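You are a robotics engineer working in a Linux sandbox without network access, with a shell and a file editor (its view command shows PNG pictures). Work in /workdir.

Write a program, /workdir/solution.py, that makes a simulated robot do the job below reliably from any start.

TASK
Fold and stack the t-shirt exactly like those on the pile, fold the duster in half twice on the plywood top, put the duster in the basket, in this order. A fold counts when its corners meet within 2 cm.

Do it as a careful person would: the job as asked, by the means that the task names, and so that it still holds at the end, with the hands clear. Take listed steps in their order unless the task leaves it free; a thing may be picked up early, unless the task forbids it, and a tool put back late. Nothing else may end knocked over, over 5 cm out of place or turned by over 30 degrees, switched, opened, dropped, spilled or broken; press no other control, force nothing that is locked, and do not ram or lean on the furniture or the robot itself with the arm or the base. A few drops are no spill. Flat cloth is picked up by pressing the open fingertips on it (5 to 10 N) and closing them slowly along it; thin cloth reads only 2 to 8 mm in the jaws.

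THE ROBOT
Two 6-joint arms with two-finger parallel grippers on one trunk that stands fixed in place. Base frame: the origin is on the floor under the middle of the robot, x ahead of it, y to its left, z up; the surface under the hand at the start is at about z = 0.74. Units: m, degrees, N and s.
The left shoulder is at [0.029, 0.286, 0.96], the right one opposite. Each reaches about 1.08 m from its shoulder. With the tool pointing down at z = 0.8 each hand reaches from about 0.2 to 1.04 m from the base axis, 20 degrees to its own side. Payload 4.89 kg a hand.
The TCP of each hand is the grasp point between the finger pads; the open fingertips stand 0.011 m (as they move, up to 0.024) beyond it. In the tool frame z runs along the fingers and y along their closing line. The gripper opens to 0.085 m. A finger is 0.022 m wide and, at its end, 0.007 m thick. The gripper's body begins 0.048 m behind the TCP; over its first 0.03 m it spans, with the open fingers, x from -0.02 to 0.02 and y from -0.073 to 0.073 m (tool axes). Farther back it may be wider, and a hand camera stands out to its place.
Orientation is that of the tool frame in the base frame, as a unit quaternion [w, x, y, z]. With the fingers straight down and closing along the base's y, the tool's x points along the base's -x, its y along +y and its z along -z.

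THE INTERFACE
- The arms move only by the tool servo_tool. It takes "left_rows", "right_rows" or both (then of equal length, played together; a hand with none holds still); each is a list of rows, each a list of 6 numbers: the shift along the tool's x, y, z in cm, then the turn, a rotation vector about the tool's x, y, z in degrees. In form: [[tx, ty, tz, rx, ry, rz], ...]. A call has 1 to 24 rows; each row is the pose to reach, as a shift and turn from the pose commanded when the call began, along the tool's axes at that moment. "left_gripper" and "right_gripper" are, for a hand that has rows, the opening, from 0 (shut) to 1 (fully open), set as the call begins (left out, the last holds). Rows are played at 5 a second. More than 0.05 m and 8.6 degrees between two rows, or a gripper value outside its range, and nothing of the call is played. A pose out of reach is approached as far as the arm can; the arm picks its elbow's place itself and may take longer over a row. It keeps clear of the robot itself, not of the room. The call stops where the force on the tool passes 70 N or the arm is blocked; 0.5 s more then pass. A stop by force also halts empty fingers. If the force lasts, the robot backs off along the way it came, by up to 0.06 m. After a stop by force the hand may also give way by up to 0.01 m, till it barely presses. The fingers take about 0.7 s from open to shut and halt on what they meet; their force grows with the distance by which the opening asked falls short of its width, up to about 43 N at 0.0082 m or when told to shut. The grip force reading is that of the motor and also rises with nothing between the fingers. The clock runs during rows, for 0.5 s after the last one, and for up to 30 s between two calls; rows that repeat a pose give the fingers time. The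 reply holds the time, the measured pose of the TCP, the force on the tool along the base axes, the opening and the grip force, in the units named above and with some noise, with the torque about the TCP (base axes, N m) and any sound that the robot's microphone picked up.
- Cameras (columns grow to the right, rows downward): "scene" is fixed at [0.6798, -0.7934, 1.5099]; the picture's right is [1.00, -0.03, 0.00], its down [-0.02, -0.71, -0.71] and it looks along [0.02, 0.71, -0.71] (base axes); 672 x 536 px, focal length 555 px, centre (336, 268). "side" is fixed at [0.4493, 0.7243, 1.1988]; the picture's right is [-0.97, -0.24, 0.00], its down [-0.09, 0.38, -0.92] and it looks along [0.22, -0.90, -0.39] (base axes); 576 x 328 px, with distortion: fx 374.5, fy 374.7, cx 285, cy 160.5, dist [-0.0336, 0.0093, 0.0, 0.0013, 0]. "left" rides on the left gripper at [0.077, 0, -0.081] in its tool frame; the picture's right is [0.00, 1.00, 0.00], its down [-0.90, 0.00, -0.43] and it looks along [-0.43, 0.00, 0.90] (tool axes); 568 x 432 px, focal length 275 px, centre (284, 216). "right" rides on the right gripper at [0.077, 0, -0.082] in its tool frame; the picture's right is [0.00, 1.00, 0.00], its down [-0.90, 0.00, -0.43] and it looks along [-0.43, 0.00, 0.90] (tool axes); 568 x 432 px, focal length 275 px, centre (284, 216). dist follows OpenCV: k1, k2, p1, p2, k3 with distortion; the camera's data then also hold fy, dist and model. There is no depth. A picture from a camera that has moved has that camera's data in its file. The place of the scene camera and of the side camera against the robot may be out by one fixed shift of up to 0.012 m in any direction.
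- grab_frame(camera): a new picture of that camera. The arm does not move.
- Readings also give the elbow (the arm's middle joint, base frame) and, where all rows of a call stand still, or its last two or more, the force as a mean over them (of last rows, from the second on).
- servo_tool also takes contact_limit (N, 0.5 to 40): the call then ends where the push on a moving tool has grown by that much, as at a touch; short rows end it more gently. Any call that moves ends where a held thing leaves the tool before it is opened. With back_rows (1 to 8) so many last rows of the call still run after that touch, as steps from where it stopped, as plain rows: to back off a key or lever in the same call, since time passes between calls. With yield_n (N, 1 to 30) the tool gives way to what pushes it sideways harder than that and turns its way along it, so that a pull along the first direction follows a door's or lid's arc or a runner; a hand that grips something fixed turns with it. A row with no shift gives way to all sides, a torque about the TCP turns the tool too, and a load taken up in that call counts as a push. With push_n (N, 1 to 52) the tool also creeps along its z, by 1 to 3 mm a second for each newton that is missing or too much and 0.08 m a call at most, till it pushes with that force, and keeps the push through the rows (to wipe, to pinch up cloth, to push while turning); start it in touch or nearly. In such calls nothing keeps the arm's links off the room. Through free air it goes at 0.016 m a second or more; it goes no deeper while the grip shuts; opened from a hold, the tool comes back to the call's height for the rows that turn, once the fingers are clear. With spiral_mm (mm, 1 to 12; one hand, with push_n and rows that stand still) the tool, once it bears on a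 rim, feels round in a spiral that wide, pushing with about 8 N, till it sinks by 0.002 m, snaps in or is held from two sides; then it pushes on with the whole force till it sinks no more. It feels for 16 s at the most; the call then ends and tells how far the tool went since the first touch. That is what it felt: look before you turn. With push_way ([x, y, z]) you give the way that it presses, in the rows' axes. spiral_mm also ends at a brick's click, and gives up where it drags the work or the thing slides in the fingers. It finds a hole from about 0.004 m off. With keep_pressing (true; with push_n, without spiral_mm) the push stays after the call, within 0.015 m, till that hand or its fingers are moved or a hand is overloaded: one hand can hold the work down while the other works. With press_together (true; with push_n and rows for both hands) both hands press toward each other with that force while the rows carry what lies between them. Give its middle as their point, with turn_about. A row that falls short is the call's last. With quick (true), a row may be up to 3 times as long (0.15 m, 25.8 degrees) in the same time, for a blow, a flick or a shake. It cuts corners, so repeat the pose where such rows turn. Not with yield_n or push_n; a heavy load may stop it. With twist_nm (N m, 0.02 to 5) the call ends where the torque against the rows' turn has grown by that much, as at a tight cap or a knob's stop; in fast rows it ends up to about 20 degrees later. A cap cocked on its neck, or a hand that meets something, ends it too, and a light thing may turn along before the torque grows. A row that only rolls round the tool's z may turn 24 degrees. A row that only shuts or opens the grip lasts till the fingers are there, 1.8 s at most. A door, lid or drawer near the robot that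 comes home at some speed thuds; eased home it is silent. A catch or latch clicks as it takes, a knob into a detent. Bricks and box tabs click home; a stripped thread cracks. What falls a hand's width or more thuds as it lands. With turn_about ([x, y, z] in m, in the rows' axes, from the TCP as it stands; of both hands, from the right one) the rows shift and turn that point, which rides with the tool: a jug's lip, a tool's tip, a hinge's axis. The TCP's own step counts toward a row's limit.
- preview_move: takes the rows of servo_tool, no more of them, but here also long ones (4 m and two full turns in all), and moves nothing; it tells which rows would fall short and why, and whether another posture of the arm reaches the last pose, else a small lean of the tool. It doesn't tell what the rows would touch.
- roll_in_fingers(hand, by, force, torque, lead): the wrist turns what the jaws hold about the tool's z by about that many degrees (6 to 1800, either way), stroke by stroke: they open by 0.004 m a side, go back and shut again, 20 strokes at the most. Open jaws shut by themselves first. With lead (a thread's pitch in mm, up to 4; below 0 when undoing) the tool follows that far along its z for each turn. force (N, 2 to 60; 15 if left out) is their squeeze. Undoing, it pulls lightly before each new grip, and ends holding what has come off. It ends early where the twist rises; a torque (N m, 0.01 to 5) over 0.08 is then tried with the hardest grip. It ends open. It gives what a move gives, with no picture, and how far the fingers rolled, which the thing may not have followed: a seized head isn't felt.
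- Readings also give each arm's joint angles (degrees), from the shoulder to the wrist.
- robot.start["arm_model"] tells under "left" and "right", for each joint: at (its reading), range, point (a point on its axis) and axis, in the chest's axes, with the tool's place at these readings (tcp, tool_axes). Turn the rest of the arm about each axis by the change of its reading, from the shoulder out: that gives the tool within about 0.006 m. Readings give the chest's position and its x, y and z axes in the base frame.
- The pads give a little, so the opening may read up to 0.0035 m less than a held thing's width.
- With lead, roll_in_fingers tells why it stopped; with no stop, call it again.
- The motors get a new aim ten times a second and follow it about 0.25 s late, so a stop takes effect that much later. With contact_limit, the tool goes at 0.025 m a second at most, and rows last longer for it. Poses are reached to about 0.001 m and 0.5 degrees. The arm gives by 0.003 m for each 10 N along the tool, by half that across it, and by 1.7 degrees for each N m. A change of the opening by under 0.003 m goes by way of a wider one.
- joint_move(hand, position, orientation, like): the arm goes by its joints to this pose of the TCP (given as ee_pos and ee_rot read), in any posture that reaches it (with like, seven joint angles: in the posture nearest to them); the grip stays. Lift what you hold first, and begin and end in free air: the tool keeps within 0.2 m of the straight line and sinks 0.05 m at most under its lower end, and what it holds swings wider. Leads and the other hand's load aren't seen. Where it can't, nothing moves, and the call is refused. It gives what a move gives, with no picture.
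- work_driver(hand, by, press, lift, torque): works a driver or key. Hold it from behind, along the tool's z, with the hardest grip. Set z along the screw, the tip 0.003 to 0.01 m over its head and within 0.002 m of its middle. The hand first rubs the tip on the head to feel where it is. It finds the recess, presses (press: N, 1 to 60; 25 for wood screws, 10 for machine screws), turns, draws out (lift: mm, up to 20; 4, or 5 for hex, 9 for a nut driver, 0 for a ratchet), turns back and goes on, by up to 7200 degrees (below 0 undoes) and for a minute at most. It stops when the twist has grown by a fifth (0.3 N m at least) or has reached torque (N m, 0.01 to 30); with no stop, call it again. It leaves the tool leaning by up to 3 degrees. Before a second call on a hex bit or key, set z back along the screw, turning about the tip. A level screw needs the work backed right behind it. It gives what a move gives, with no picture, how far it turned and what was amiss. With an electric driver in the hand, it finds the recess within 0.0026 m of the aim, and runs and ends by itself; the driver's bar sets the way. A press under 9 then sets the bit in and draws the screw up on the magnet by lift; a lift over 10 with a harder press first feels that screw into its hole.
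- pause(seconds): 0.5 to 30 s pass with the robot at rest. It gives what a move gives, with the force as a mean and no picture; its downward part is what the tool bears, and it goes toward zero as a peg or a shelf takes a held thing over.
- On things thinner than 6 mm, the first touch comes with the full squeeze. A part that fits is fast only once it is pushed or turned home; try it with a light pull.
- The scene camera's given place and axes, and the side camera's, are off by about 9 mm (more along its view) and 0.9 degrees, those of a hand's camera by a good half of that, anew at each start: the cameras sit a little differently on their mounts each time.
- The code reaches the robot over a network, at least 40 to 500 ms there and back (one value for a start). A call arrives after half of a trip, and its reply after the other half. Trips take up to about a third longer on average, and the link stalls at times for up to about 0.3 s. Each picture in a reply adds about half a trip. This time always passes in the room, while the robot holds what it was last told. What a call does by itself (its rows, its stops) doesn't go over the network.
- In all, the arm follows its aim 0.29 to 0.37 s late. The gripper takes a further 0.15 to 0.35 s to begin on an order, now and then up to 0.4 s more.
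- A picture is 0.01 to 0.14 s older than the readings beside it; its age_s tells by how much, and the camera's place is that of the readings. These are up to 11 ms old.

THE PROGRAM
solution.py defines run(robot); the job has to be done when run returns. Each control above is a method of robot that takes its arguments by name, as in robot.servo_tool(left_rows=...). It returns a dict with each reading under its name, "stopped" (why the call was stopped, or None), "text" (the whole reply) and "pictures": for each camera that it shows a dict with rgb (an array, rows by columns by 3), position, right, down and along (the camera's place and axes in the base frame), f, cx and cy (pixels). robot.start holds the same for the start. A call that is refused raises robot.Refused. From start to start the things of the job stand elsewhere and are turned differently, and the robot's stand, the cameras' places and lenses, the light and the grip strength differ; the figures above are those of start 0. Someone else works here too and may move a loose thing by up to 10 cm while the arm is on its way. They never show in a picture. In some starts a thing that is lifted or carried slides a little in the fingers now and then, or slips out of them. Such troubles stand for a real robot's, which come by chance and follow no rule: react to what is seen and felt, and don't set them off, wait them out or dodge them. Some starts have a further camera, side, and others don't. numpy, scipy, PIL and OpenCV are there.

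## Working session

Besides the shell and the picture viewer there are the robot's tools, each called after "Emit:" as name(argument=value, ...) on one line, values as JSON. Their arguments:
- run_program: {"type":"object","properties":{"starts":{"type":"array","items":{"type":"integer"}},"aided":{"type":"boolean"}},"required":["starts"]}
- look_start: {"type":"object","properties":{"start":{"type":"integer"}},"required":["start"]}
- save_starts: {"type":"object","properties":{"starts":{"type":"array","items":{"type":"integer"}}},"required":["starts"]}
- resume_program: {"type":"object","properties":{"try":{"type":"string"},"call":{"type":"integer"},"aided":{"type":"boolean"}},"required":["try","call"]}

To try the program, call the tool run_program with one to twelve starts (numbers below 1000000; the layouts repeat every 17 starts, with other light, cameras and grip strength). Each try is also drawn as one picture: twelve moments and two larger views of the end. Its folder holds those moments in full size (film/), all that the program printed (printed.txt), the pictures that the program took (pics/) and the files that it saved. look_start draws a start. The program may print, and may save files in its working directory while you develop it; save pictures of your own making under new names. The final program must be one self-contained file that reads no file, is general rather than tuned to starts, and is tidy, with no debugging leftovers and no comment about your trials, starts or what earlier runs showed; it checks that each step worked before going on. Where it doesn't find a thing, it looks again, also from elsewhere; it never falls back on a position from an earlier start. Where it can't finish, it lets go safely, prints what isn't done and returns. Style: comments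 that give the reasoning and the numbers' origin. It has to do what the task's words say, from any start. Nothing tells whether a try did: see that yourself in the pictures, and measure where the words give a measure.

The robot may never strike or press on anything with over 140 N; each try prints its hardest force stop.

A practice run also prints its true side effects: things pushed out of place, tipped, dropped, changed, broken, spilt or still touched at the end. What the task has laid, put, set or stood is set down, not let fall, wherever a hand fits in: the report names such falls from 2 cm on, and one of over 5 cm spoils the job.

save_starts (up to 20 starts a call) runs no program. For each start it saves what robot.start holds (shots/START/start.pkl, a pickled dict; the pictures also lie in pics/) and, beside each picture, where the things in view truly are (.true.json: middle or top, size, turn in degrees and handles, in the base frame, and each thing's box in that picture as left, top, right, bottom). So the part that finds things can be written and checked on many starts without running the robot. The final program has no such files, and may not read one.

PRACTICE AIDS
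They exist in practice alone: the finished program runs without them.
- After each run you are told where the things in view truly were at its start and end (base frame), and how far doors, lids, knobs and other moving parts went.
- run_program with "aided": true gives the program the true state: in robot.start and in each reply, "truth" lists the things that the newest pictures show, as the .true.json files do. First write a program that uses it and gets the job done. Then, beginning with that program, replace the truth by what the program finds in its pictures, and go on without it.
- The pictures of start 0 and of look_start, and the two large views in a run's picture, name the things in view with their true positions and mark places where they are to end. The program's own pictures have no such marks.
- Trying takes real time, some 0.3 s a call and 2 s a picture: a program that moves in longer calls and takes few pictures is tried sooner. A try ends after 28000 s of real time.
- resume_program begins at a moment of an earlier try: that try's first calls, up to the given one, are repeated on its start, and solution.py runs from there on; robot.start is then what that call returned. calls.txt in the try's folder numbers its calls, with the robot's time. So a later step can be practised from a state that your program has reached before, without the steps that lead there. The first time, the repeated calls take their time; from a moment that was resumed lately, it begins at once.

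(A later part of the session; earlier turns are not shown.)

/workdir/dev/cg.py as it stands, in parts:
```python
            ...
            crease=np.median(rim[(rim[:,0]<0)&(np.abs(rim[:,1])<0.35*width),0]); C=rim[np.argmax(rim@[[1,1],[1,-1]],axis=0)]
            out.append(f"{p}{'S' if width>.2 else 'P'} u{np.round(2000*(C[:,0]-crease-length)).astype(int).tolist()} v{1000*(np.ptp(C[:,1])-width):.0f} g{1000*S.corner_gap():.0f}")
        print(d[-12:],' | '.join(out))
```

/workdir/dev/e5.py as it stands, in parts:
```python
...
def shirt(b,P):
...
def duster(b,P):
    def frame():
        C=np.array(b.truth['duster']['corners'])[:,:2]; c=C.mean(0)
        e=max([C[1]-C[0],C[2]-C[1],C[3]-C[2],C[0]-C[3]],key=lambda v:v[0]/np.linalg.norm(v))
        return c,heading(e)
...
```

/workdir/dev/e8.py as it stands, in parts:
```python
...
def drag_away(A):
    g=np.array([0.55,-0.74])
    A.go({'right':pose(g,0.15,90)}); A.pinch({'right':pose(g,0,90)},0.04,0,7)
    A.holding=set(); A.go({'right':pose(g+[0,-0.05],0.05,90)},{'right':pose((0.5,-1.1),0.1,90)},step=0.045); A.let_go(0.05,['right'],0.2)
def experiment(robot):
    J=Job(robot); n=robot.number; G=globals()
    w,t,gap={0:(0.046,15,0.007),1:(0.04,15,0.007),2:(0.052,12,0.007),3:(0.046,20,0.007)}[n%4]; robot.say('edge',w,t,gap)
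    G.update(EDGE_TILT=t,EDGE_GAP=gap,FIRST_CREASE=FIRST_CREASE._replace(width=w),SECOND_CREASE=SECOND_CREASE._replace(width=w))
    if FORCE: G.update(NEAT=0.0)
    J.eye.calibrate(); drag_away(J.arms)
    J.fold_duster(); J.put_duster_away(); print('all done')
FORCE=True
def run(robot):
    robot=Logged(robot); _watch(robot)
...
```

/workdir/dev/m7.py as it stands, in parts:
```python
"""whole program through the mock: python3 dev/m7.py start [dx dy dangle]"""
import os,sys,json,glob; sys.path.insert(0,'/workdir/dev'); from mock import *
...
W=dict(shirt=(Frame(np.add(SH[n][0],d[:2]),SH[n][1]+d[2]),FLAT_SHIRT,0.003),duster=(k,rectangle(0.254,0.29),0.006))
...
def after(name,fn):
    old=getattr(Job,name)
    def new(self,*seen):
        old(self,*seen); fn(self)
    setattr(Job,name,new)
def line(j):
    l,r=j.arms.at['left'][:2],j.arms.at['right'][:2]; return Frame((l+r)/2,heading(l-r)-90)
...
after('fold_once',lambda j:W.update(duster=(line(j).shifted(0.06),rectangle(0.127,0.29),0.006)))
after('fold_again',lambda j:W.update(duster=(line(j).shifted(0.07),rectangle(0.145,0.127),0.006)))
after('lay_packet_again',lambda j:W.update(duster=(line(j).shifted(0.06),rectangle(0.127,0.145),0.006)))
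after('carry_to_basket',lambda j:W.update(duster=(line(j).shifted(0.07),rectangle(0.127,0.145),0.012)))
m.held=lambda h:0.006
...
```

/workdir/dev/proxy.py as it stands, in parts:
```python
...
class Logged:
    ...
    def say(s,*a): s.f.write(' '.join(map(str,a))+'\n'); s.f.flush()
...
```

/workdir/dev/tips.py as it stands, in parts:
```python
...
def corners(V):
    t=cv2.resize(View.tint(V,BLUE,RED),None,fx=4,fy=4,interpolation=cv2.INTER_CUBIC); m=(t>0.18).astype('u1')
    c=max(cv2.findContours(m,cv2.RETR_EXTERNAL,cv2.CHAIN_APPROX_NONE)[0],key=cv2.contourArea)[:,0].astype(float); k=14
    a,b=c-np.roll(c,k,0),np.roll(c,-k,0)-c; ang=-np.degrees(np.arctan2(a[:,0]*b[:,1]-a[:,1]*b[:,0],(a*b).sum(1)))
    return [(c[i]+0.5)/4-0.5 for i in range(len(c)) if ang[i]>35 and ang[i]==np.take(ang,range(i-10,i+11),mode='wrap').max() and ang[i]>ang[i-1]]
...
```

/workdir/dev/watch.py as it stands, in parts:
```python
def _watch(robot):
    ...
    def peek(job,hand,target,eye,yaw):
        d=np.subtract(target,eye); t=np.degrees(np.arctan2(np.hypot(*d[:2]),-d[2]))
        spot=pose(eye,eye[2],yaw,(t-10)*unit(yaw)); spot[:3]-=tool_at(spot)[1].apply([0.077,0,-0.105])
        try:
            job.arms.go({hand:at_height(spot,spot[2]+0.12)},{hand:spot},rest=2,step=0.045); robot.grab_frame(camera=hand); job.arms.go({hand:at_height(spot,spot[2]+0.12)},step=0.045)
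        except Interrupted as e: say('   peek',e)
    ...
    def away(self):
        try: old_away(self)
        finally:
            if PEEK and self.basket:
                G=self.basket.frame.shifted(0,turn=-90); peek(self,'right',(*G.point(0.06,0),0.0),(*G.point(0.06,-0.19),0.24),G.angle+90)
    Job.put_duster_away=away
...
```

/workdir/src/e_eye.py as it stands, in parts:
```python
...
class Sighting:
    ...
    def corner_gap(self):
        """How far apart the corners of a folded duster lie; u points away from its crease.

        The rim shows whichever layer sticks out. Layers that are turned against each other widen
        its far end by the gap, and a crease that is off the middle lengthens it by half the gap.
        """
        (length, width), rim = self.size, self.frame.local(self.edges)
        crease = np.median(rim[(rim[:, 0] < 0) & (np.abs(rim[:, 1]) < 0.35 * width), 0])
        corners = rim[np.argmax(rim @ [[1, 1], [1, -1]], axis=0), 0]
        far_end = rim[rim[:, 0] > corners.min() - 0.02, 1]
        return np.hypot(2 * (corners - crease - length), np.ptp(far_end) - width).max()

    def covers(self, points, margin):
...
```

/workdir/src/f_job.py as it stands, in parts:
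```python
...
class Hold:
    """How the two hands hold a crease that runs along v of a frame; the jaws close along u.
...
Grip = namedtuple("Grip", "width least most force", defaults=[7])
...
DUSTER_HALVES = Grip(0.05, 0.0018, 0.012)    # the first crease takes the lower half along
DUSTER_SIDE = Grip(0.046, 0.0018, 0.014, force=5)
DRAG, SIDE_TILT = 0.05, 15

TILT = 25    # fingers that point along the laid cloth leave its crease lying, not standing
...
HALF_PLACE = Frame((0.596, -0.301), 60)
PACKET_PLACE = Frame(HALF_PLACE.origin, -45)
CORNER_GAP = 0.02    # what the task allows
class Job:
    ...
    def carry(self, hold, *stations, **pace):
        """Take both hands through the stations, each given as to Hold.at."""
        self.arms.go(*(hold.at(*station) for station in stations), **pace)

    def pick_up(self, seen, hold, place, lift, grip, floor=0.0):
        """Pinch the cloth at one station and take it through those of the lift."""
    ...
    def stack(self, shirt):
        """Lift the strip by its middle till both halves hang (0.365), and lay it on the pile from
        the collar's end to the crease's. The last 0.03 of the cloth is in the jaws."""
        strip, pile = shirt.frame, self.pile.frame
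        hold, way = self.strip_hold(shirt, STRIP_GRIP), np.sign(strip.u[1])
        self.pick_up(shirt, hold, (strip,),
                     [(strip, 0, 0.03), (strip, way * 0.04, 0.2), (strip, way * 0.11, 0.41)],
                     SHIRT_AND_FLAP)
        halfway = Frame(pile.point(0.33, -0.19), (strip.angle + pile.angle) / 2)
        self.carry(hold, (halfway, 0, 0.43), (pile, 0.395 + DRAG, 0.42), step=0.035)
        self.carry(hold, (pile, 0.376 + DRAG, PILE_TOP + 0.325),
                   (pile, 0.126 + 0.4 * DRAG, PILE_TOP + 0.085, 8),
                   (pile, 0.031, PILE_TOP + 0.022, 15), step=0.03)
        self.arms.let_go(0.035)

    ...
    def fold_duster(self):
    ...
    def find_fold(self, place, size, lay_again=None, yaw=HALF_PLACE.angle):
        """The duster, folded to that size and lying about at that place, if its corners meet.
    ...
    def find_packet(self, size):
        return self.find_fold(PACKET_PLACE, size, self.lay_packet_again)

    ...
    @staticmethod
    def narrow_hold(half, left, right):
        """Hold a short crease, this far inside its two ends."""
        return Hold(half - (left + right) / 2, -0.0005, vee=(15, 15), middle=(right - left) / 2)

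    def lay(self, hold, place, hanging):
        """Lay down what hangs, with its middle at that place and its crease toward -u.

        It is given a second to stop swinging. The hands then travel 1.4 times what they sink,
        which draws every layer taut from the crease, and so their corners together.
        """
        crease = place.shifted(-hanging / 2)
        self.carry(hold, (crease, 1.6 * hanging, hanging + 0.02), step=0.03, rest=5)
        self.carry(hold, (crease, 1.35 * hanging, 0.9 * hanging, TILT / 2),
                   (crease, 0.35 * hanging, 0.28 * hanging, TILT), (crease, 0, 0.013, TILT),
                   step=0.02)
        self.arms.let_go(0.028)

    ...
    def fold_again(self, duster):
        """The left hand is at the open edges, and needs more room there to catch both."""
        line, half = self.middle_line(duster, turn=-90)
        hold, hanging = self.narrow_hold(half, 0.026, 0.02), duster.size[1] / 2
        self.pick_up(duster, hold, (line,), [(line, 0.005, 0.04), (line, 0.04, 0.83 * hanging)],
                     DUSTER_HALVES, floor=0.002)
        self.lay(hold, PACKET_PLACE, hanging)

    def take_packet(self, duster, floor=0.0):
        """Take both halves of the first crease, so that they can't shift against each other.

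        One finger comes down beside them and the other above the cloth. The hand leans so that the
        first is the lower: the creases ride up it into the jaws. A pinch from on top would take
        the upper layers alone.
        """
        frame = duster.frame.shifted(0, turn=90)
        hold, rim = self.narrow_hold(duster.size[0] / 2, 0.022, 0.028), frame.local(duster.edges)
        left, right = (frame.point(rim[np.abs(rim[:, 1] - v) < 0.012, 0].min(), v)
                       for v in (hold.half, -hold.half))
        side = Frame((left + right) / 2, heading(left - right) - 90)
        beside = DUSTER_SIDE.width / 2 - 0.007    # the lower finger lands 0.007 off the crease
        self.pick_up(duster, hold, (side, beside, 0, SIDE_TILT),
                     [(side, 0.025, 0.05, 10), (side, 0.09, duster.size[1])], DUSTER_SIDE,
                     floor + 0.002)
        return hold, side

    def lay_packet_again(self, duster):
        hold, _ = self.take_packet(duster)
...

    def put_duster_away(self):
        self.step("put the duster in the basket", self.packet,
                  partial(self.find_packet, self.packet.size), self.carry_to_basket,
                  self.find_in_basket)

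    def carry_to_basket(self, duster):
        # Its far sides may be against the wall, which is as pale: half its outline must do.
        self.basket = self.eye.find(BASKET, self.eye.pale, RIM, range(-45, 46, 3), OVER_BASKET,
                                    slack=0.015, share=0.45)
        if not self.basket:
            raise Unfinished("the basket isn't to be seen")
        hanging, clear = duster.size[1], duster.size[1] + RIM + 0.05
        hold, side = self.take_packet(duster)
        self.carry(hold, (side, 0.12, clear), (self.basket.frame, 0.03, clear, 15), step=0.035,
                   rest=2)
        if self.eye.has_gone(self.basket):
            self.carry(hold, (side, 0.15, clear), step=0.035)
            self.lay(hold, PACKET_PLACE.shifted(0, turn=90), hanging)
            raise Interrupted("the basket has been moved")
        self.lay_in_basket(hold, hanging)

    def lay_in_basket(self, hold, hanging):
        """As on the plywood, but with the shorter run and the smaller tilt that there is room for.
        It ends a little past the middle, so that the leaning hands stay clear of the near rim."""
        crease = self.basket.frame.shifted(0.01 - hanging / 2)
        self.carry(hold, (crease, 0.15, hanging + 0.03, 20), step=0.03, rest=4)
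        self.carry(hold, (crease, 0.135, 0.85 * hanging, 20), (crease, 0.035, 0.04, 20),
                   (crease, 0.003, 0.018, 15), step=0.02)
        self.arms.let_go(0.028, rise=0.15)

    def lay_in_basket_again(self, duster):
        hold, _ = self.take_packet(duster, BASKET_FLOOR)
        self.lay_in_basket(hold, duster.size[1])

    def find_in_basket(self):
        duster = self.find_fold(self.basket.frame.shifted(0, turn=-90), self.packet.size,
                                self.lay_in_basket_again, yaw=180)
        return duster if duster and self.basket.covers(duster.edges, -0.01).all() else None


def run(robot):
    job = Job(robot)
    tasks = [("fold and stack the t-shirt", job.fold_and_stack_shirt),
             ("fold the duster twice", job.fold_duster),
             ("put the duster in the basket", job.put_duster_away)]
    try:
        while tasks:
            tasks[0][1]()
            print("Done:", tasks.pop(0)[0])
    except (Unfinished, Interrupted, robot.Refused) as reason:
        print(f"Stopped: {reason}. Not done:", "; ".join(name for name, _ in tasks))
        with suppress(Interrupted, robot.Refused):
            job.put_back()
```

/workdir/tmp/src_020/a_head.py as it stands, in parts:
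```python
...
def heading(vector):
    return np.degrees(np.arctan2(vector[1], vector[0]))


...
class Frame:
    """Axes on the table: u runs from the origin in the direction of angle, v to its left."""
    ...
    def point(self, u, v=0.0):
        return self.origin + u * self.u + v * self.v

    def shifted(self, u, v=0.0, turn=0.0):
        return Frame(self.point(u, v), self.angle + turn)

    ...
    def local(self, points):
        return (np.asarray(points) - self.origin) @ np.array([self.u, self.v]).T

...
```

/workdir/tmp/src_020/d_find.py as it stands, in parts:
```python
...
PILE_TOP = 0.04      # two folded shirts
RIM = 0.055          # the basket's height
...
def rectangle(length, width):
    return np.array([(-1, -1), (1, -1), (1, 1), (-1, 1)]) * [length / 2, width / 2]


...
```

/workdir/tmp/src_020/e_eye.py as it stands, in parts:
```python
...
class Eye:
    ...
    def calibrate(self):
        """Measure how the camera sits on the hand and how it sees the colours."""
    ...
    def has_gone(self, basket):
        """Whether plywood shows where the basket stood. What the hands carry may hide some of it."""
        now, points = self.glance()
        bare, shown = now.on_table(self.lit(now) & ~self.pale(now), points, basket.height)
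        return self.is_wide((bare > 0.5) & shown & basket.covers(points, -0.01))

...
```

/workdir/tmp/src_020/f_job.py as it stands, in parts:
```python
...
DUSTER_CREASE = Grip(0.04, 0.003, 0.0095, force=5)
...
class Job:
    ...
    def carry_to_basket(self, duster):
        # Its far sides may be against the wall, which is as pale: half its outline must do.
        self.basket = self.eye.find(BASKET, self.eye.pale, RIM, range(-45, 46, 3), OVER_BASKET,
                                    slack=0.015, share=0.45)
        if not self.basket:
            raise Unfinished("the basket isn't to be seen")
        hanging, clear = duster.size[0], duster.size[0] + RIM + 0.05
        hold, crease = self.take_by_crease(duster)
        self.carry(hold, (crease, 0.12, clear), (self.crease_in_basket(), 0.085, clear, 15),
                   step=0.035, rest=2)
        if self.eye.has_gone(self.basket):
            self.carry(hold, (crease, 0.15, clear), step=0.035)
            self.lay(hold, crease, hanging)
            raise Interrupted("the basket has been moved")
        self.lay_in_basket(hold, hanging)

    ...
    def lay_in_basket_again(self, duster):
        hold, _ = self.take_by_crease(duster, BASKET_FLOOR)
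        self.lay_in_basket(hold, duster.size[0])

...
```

View /workdir/tmp/m.png

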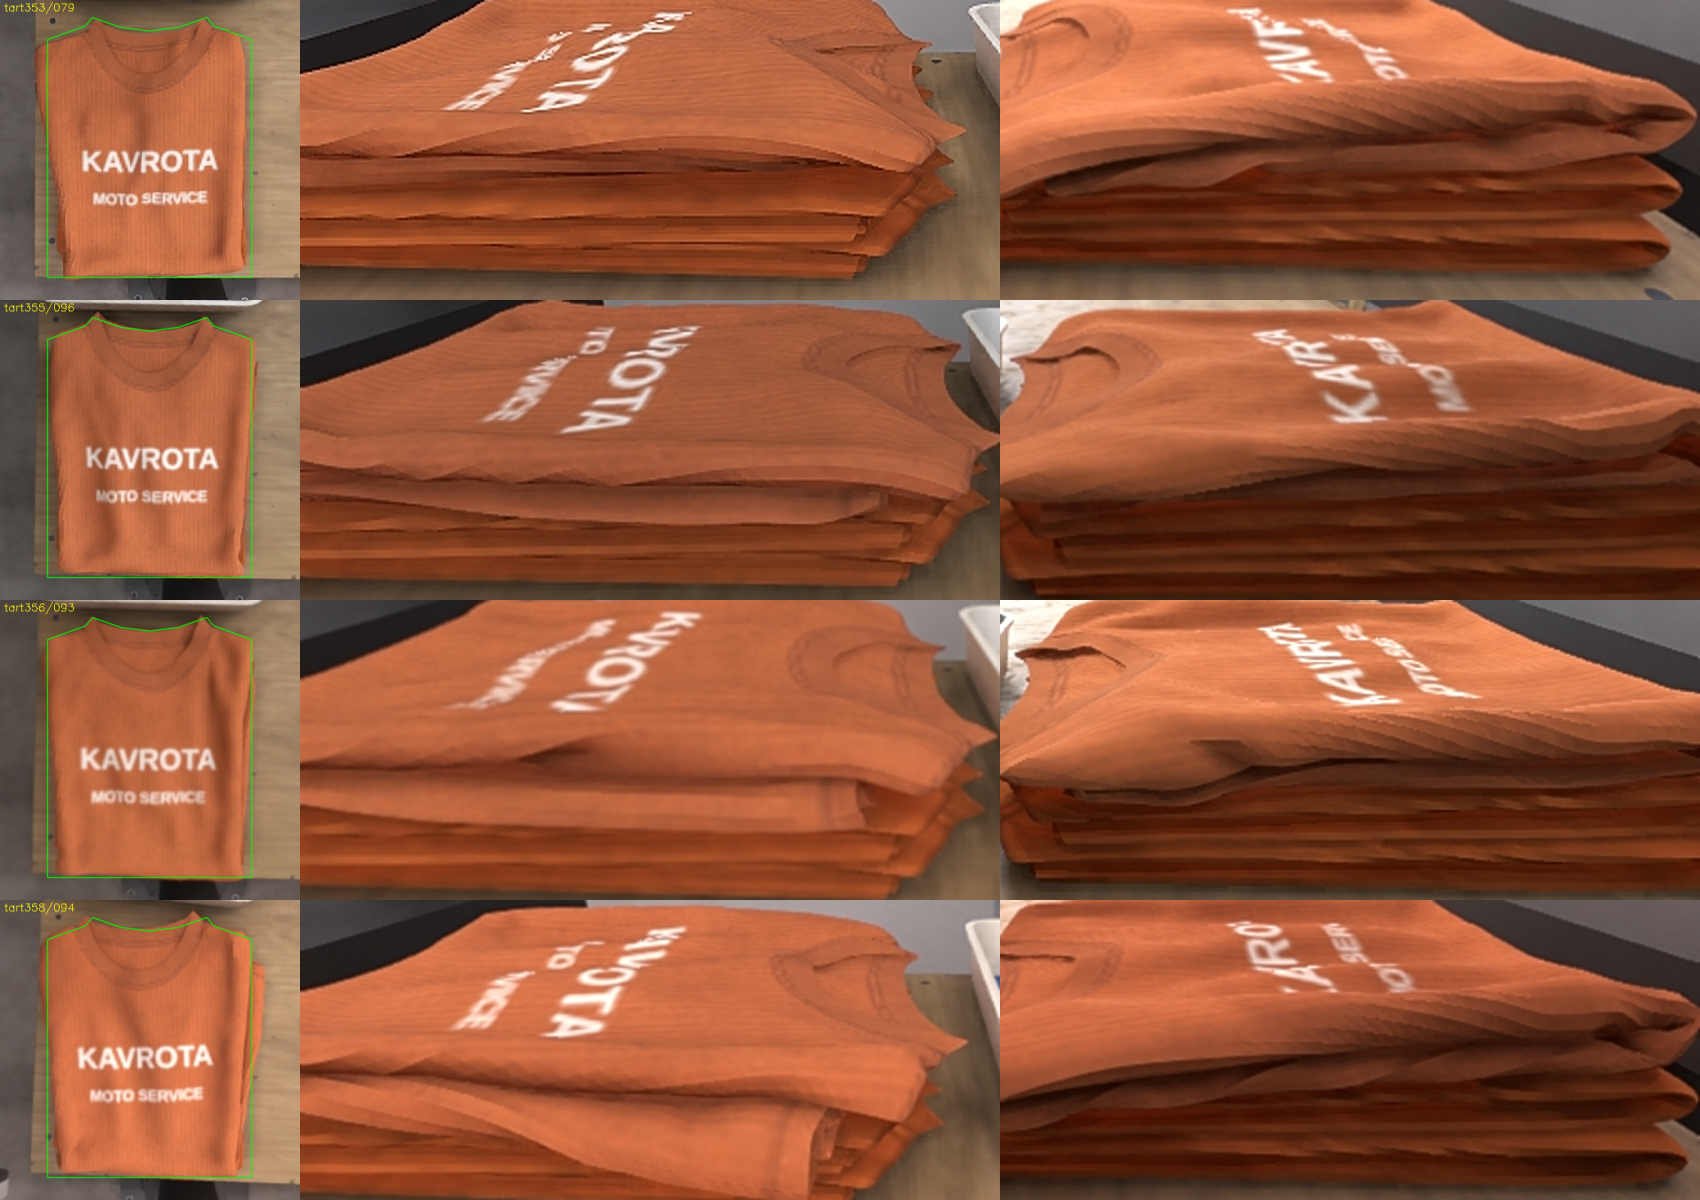

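```bash
cd /workdir
python3 - <<'E'
def edit(p,pairs):
    s=open(p).read()
    for a,b in pairs:
        assert s.count(a)==1,(a,s.count(a)); s=s.replace(a,b)
    open(p,'w').write(s)
s=open('src/f_job.py').read()
a=s.index("    def take_packet(self"); b=s.index("    def put_duster_away")
s=s[:a]+'''    def take_packet(self, duster, floor=0.0):
        """One finger comes down beside the crease and the other above the cloth. The hand leans
        so that the first is the lower: it gets under the crease, and that rides up it into the
        jaws with all its layers. A pinch from on top would take the upper layers alone."""
        hold, rim = self.narrow_hold(duster.size[1] / 2, (15, 15)), duster.frame.local(duster.edges)
        left, right = (duster.frame.point(rim[np.abs(rim[:, 1] - v) < 0.012, 0].min(), v)
                       for v in (hold.half, -hold.half))
        crease = Frame((left + right) / 2, heading(left - right) - 90)
        beside = DUSTER_CREASE.width / 2 - 0.007    # the lower finger lands 0.007 off the crease
        self.pick_up(duster, hold, (crease, beside, 0, 15),
                     [(crease, 0.025, 0.05, 10), (crease, 0.09, duster.size[0])], DUSTER_CREASE,
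                     floor + 0.002)
        return hold, crease

    def lay_packet_again(self, duster):
        hold, _ = self.take_packet(duster)
        self.lay(hold, PACKET_PLACE, duster.size[0], SLANT)

'''+s[b:]
open('src/f_job.py','w').write(s)
edit('src/f_job.py',[
('''DUSTER_SIDE = Grip(0.046, 0.0018, 0.014, force=5)
DRAG, SIDE_TILT = 0.05, 15
''','''DUSTER_CREASE = Grip(0.04, 0.0018, 0.014, force=5)
SLANT, FOLD_VEE = 0.18, (5, 25)
'''),
("PACKET_PLACE = Frame(HALF_PLACE.origin, -45)","PACKET_PLACE = HALF_PLACE.shifted(0, turn=-90)"),
('''        strip, pile = shirt.frame, self.pile.frame
''','''        strip, pile = shirt.frame.shifted(0.009), self.pile.frame
'''),
('''(pile, 0.395 + DRAG, 0.42), step=0.035)
        self.carry(hold, (pile, 0.376 + DRAG, PILE_TOP + 0.325),
                   (pile, 0.126 + 0.4 * DRAG, PILE_TOP + 0.085, 8),
                   (pile, 0.031, PILE_TOP + 0.022, 15), step=0.03)''','''(pile, 0.435, 0.42), step=0.035)
        self.carry(hold, (pile, 0.42, PILE_TOP + 0.33), (pile, 0.147, PILE_TOP + 0.085, 8),
                   (pile, 0.036, PILE_TOP + 0.022, 15), step=0.03)'''),
('''    def narrow_hold(half, left, right):
        """Hold a short crease, this far inside its two ends."""
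        return Hold(half - (left + right) / 2, -0.0005, vee=(15, 15), middle=(right - left) / 2)

    def lay(self, hold, place, hanging):''','''    def narrow_hold(half, vee):
        """Hold the second crease 0.026 from the open edges and 0.02 from the first crease."""
        return Hold(half - 0.023, -0.0005, vee, middle=-0.003)

    def draw_down(self, hold, crease, slant, first, *others):
        """Take the hands through stations toward the crease, slanting in from its +v side."""
        def station(u, height, tilt):
            return crease.shifted(0, slant * u), u, height, tilt

        self.carry(hold, station(*first), step=0.03, rest=5)    # a second to stop swinging
        self.carry(hold, *(station(*other) for other in others), step=0.02)

    def lay(self, hold, place, hanging, slant=0.0):'''),
('''        crease = place.shifted(-hanging / 2)
        self.carry(hold, (crease, 1.6 * hanging, hanging + 0.02), step=0.03, rest=5)
        self.carry(hold, (crease, 1.35 * hanging, 0.9 * hanging, TILT / 2),
                   (crease, 0.35 * hanging, 0.28 * hanging, TILT), (crease, 0, 0.013, TILT),
                   step=0.02)
''','''        self.draw_down(hold, place.shifted(-hanging / 2), slant, (1.6 * hanging, hanging + 0.02, 0),
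                       (1.35 * hanging, 0.9 * hanging, TILT / 2),
                       (0.35 * hanging, 0.28 * hanging, TILT), (0, 0.013, TILT))
'''),
("self.narrow_hold(half, 0.026, 0.02), duster.size[1] / 2","self.narrow_hold(half, FOLD_VEE), duster.size[1] / 2"),
('''floor=0.002)
        self.lay(hold, PACKET_PLACE, hanging)''','''floor=0.002)
        self.lay(hold, PACKET_PLACE, hanging, SLANT)'''),
('''        hanging, clear = duster.size[1], duster.size[1] + RIM + 0.05
        hold, side = self.take_packet(duster)
        self.carry(hold, (side, 0.12, clear), (self.basket.frame, 0.03, clear, 15), step=0.035,
                   rest=2)
        if self.eye.has_gone(self.basket):
            self.carry(hold, (side, 0.15, clear), step=0.035)
            self.lay(hold, PACKET_PLACE.shifted(0, turn=90), hanging)
''','''        hanging, clear = duster.size[0], duster.size[0] + RIM + 0.05
        hold, crease = self.take_packet(duster)
        self.carry(hold, (crease, 0.12, clear), (self.basket.frame, 0.03, clear, 15), step=0.035,
                   rest=2)
        if self.eye.has_gone(self.basket):
            self.carry(hold, (crease, 0.15, clear), step=0.035)
            self.lay(hold, PACKET_PLACE, hanging, SLANT)
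'''),
('''        crease = self.basket.frame.shifted(0.01 - hanging / 2)
        self.carry(hold, (crease, 0.15, hanging + 0.03, 20), step=0.03, rest=4)
        self.carry(hold, (crease, 0.135, 0.85 * hanging, 20), (crease, 0.035, 0.04, 20),
                   (crease, 0.003, 0.018, 15), step=0.02)
''','''        self.draw_down(hold, self.basket.frame.shifted(0.018 - hanging / 2), SLANT,
                       (0.147, hanging + 0.03, 20), (0.132, 0.85 * hanging, 20), (0.032, 0.04, 20),
                       (0, 0.018, 15))
'''),
("self.lay_in_basket(hold, duster.size[1])","self.lay_in_basket(hold, duster.size[0])"),
('''        duster = self.find_fold(self.basket.frame.shifted(0, turn=-90), self.packet.size,
                                self.lay_in_basket_again, yaw=180)''','''        duster = self.find_fold(self.basket.frame, self.packet.size, self.lay_in_basket_again, 180)'''),
])
edit('src/e_eye.py',[('''        return np.hypot(2 * (corners - crease - length), np.ptp(far_end) - width).max()
''','''        return np.hypot(2 * max(0, corners.max() - crease - length),
                        np.ptp(far_end) - width - 0.002)
''')])
edit('dev/watch.py',[("G=self.basket.frame.shifted(0,turn=-90); peek(self,'right',(*G.point(0.06,0),0.0),(*G.point(0.06,-0.19),0.24),G.angle+90)","G=self.basket.frame; peek(self,'right',(*G.point(0.07,0),0.0),(*G.point(0.07,-0.2),0.22),G.angle+90)")])
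edit('dev/m7.py',[("after('carry_to_basket',lambda j:W.update(duster=(line(j).shifted(0.07),rectangle(0.127,0.145),0.012)))","after('carry_to_basket',lambda j:W.update(duster=(line(j).shifted(0.07),rectangle(0.145,0.127),0.012)))"),("(line(j).shifted(0.06),rectangle(0.127,0.145),0.006)","(line(j).shifted(0.07),rectangle(0.145,0.127),0.006)")])
edit('dev/cg.py',[("v{1000*(np.ptp(C[:,1])-width):.0f}","v{1000*(np.ptp(rim[rim[:,0]>C[:,0].min()-0.02,1])-width):.0f}")])
s=open('dev/e8.py').read()
a=s.index("def experiment"); b=s.index("def run(")
open('dev/e8.py','w').write(s[:a]+'''def experiment(robot):
    J=Job(robot); n=robot.number; G=globals()
    sl,vee,w={0:(0.1,(5,25),0.05),1:(0.2,(5,22),0.06),2:(0.3,(0,25),0.05),3:(0.2,(10,18),0.06)}[n%4]; robot.say('vary',sl,vee,w)
    G.update(SLANT=sl,FOLD_VEE=vee,DUSTER_HALVES=DUSTER_HALVES._replace(width=w),CORNER_GAP=0.1)
    J.eye.calibrate(); drag_away(J.arms)
    J.fold_duster()
    for _ in range(2): J.lay_packet_again(J.packet); J.packet=J.find_packet(J.packet.size)
    J.put_duster_away(); print('all done')
'''+s[b:])
E
dev/build.sh dev/proxy.py dev/watch.py dev/e8.py && for p in "8 1" "2 3"; do for i in $p; do python3 dev/m8.py $i > tmp/o$i.txt 2>&1 & done; wait; done; for i in 8 1 2 3; do echo == $i; cut -c1-100 tmp/o$i.txt; done
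```

```text
built
== 8
      1 arms: 0.024 w1-upper [-7,
      1 arms: 0.024 w1-upper [60,
      1 range right: [-15. -4.
      2 low right: cam z0.790
      3 low right: cam z0.797
      1 low right: cam z0.800
all done
time 192 calls 75
== 1
      1 arms: 0.024 w1-upper [60,
      1 arms: 0.025 w1-upper [-7,
      1 range right: [-11. 11.
      2 low right: cam z0.796
      3 low right: cam z0.803
all done
time 193 calls 75
== 2
      1 arms: 0.022 w1-upper [60,
      1 arms: 0.023 w1-upper [-7,
      1 range right: [-15. -4.
      2 low right: cam z0.790
      3 low right: cam z0.797
      1 low right: cam z0.800
all done
time 193 calls 75
== 3
      1 arms: 0.024 w1-upper [-7,
      1 arms: 0.024 w1-upper [60,
      2 low right: cam z0.804
all done
time 193 calls 75
```

```bash
cd /workdir && ls && ls src dev && wc -l src/*.py && cat dev/e8.py && cat dev/build.sh
```

```text
__pycache__
dev
pics
runs
shots
solution.py
src
start0
tmp
dev:
brief.sh
build.sh
cg.py
crop.py
e1.py
e2.py
e3.py
e4.py
e5.py
e5_good_shirt.py
e6.py
e7.py
e8.py
gap.py
lib0.py
lib1.py
m6.py
m7.py
m8.py
mock.py
mont.py
ortho.py
peek.py
pics.py
pk.py
proxy.py
quads.py
stk.py
survey.py
t1.py
t2.py
t3.py
t4.py
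tips.py
top.py
tri.py
tv.py
vary.py
watch.py

src:
a_head.py
b_arms.py
c_view.py
d_find.py
e_eye.py
f_job.py
   67 src/a_head.py
  182 src/b_arms.py
  109 src/c_view.py
  106 src/d_find.py
  180 src/e_eye.py
  383 src/f_job.py
 1027 total

# duster-only run of the real code, with every repair forced once
def drag_away(A):
    g=np.array([0.55,-0.74])
    A.go({'right':pose(g,0.15,90)}); A.pinch({'right':pose(g,0,90)},0.04,0,7)
    A.holding=set(); A.go({'right':pose(g+[0,-0.05],0.05,90)},{'right':pose((0.5,-1.1),0.1,90)},step=0.045); A.let_go(0.05,['right'],0.2)
def experiment(robot):
    J=Job(robot); n=robot.number; G=globals()
    sl,vee,w={0:(0.1,(5,25),0.05),1:(0.2,(5,22),0.06),2:(0.3,(0,25),0.05),3:(0.2,(10,18),0.06)}[n%4]; robot.say('vary',sl,vee,w)
    G.update(SLANT=sl,FOLD_VEE=vee,DUSTER_HALVES=DUSTER_HALVES._replace(width=w),CORNER_GAP=0.1)
    J.eye.calibrate(); drag_away(J.arms)
    J.fold_duster()
    for _ in range(2): J.lay_packet_again(J.packet); J.packet=J.find_packet(J.packet.size)
    J.put_duster_away(); print('all done')
def run(robot):
    robot=Logged(robot); _watch(robot)
    try: experiment(robot)
    except Exception:
        import traceback; robot.say('      !!',traceback.format_exc()[-900:]); print('crashed, see log')
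#!/bin/bash
# build.sh [dev files...] : solution.py = src + the dev files
cd /workdir; cat src/[a-z]_*.py "$@" > solution.py; python3 -m py_compile solution.py && echo built
```

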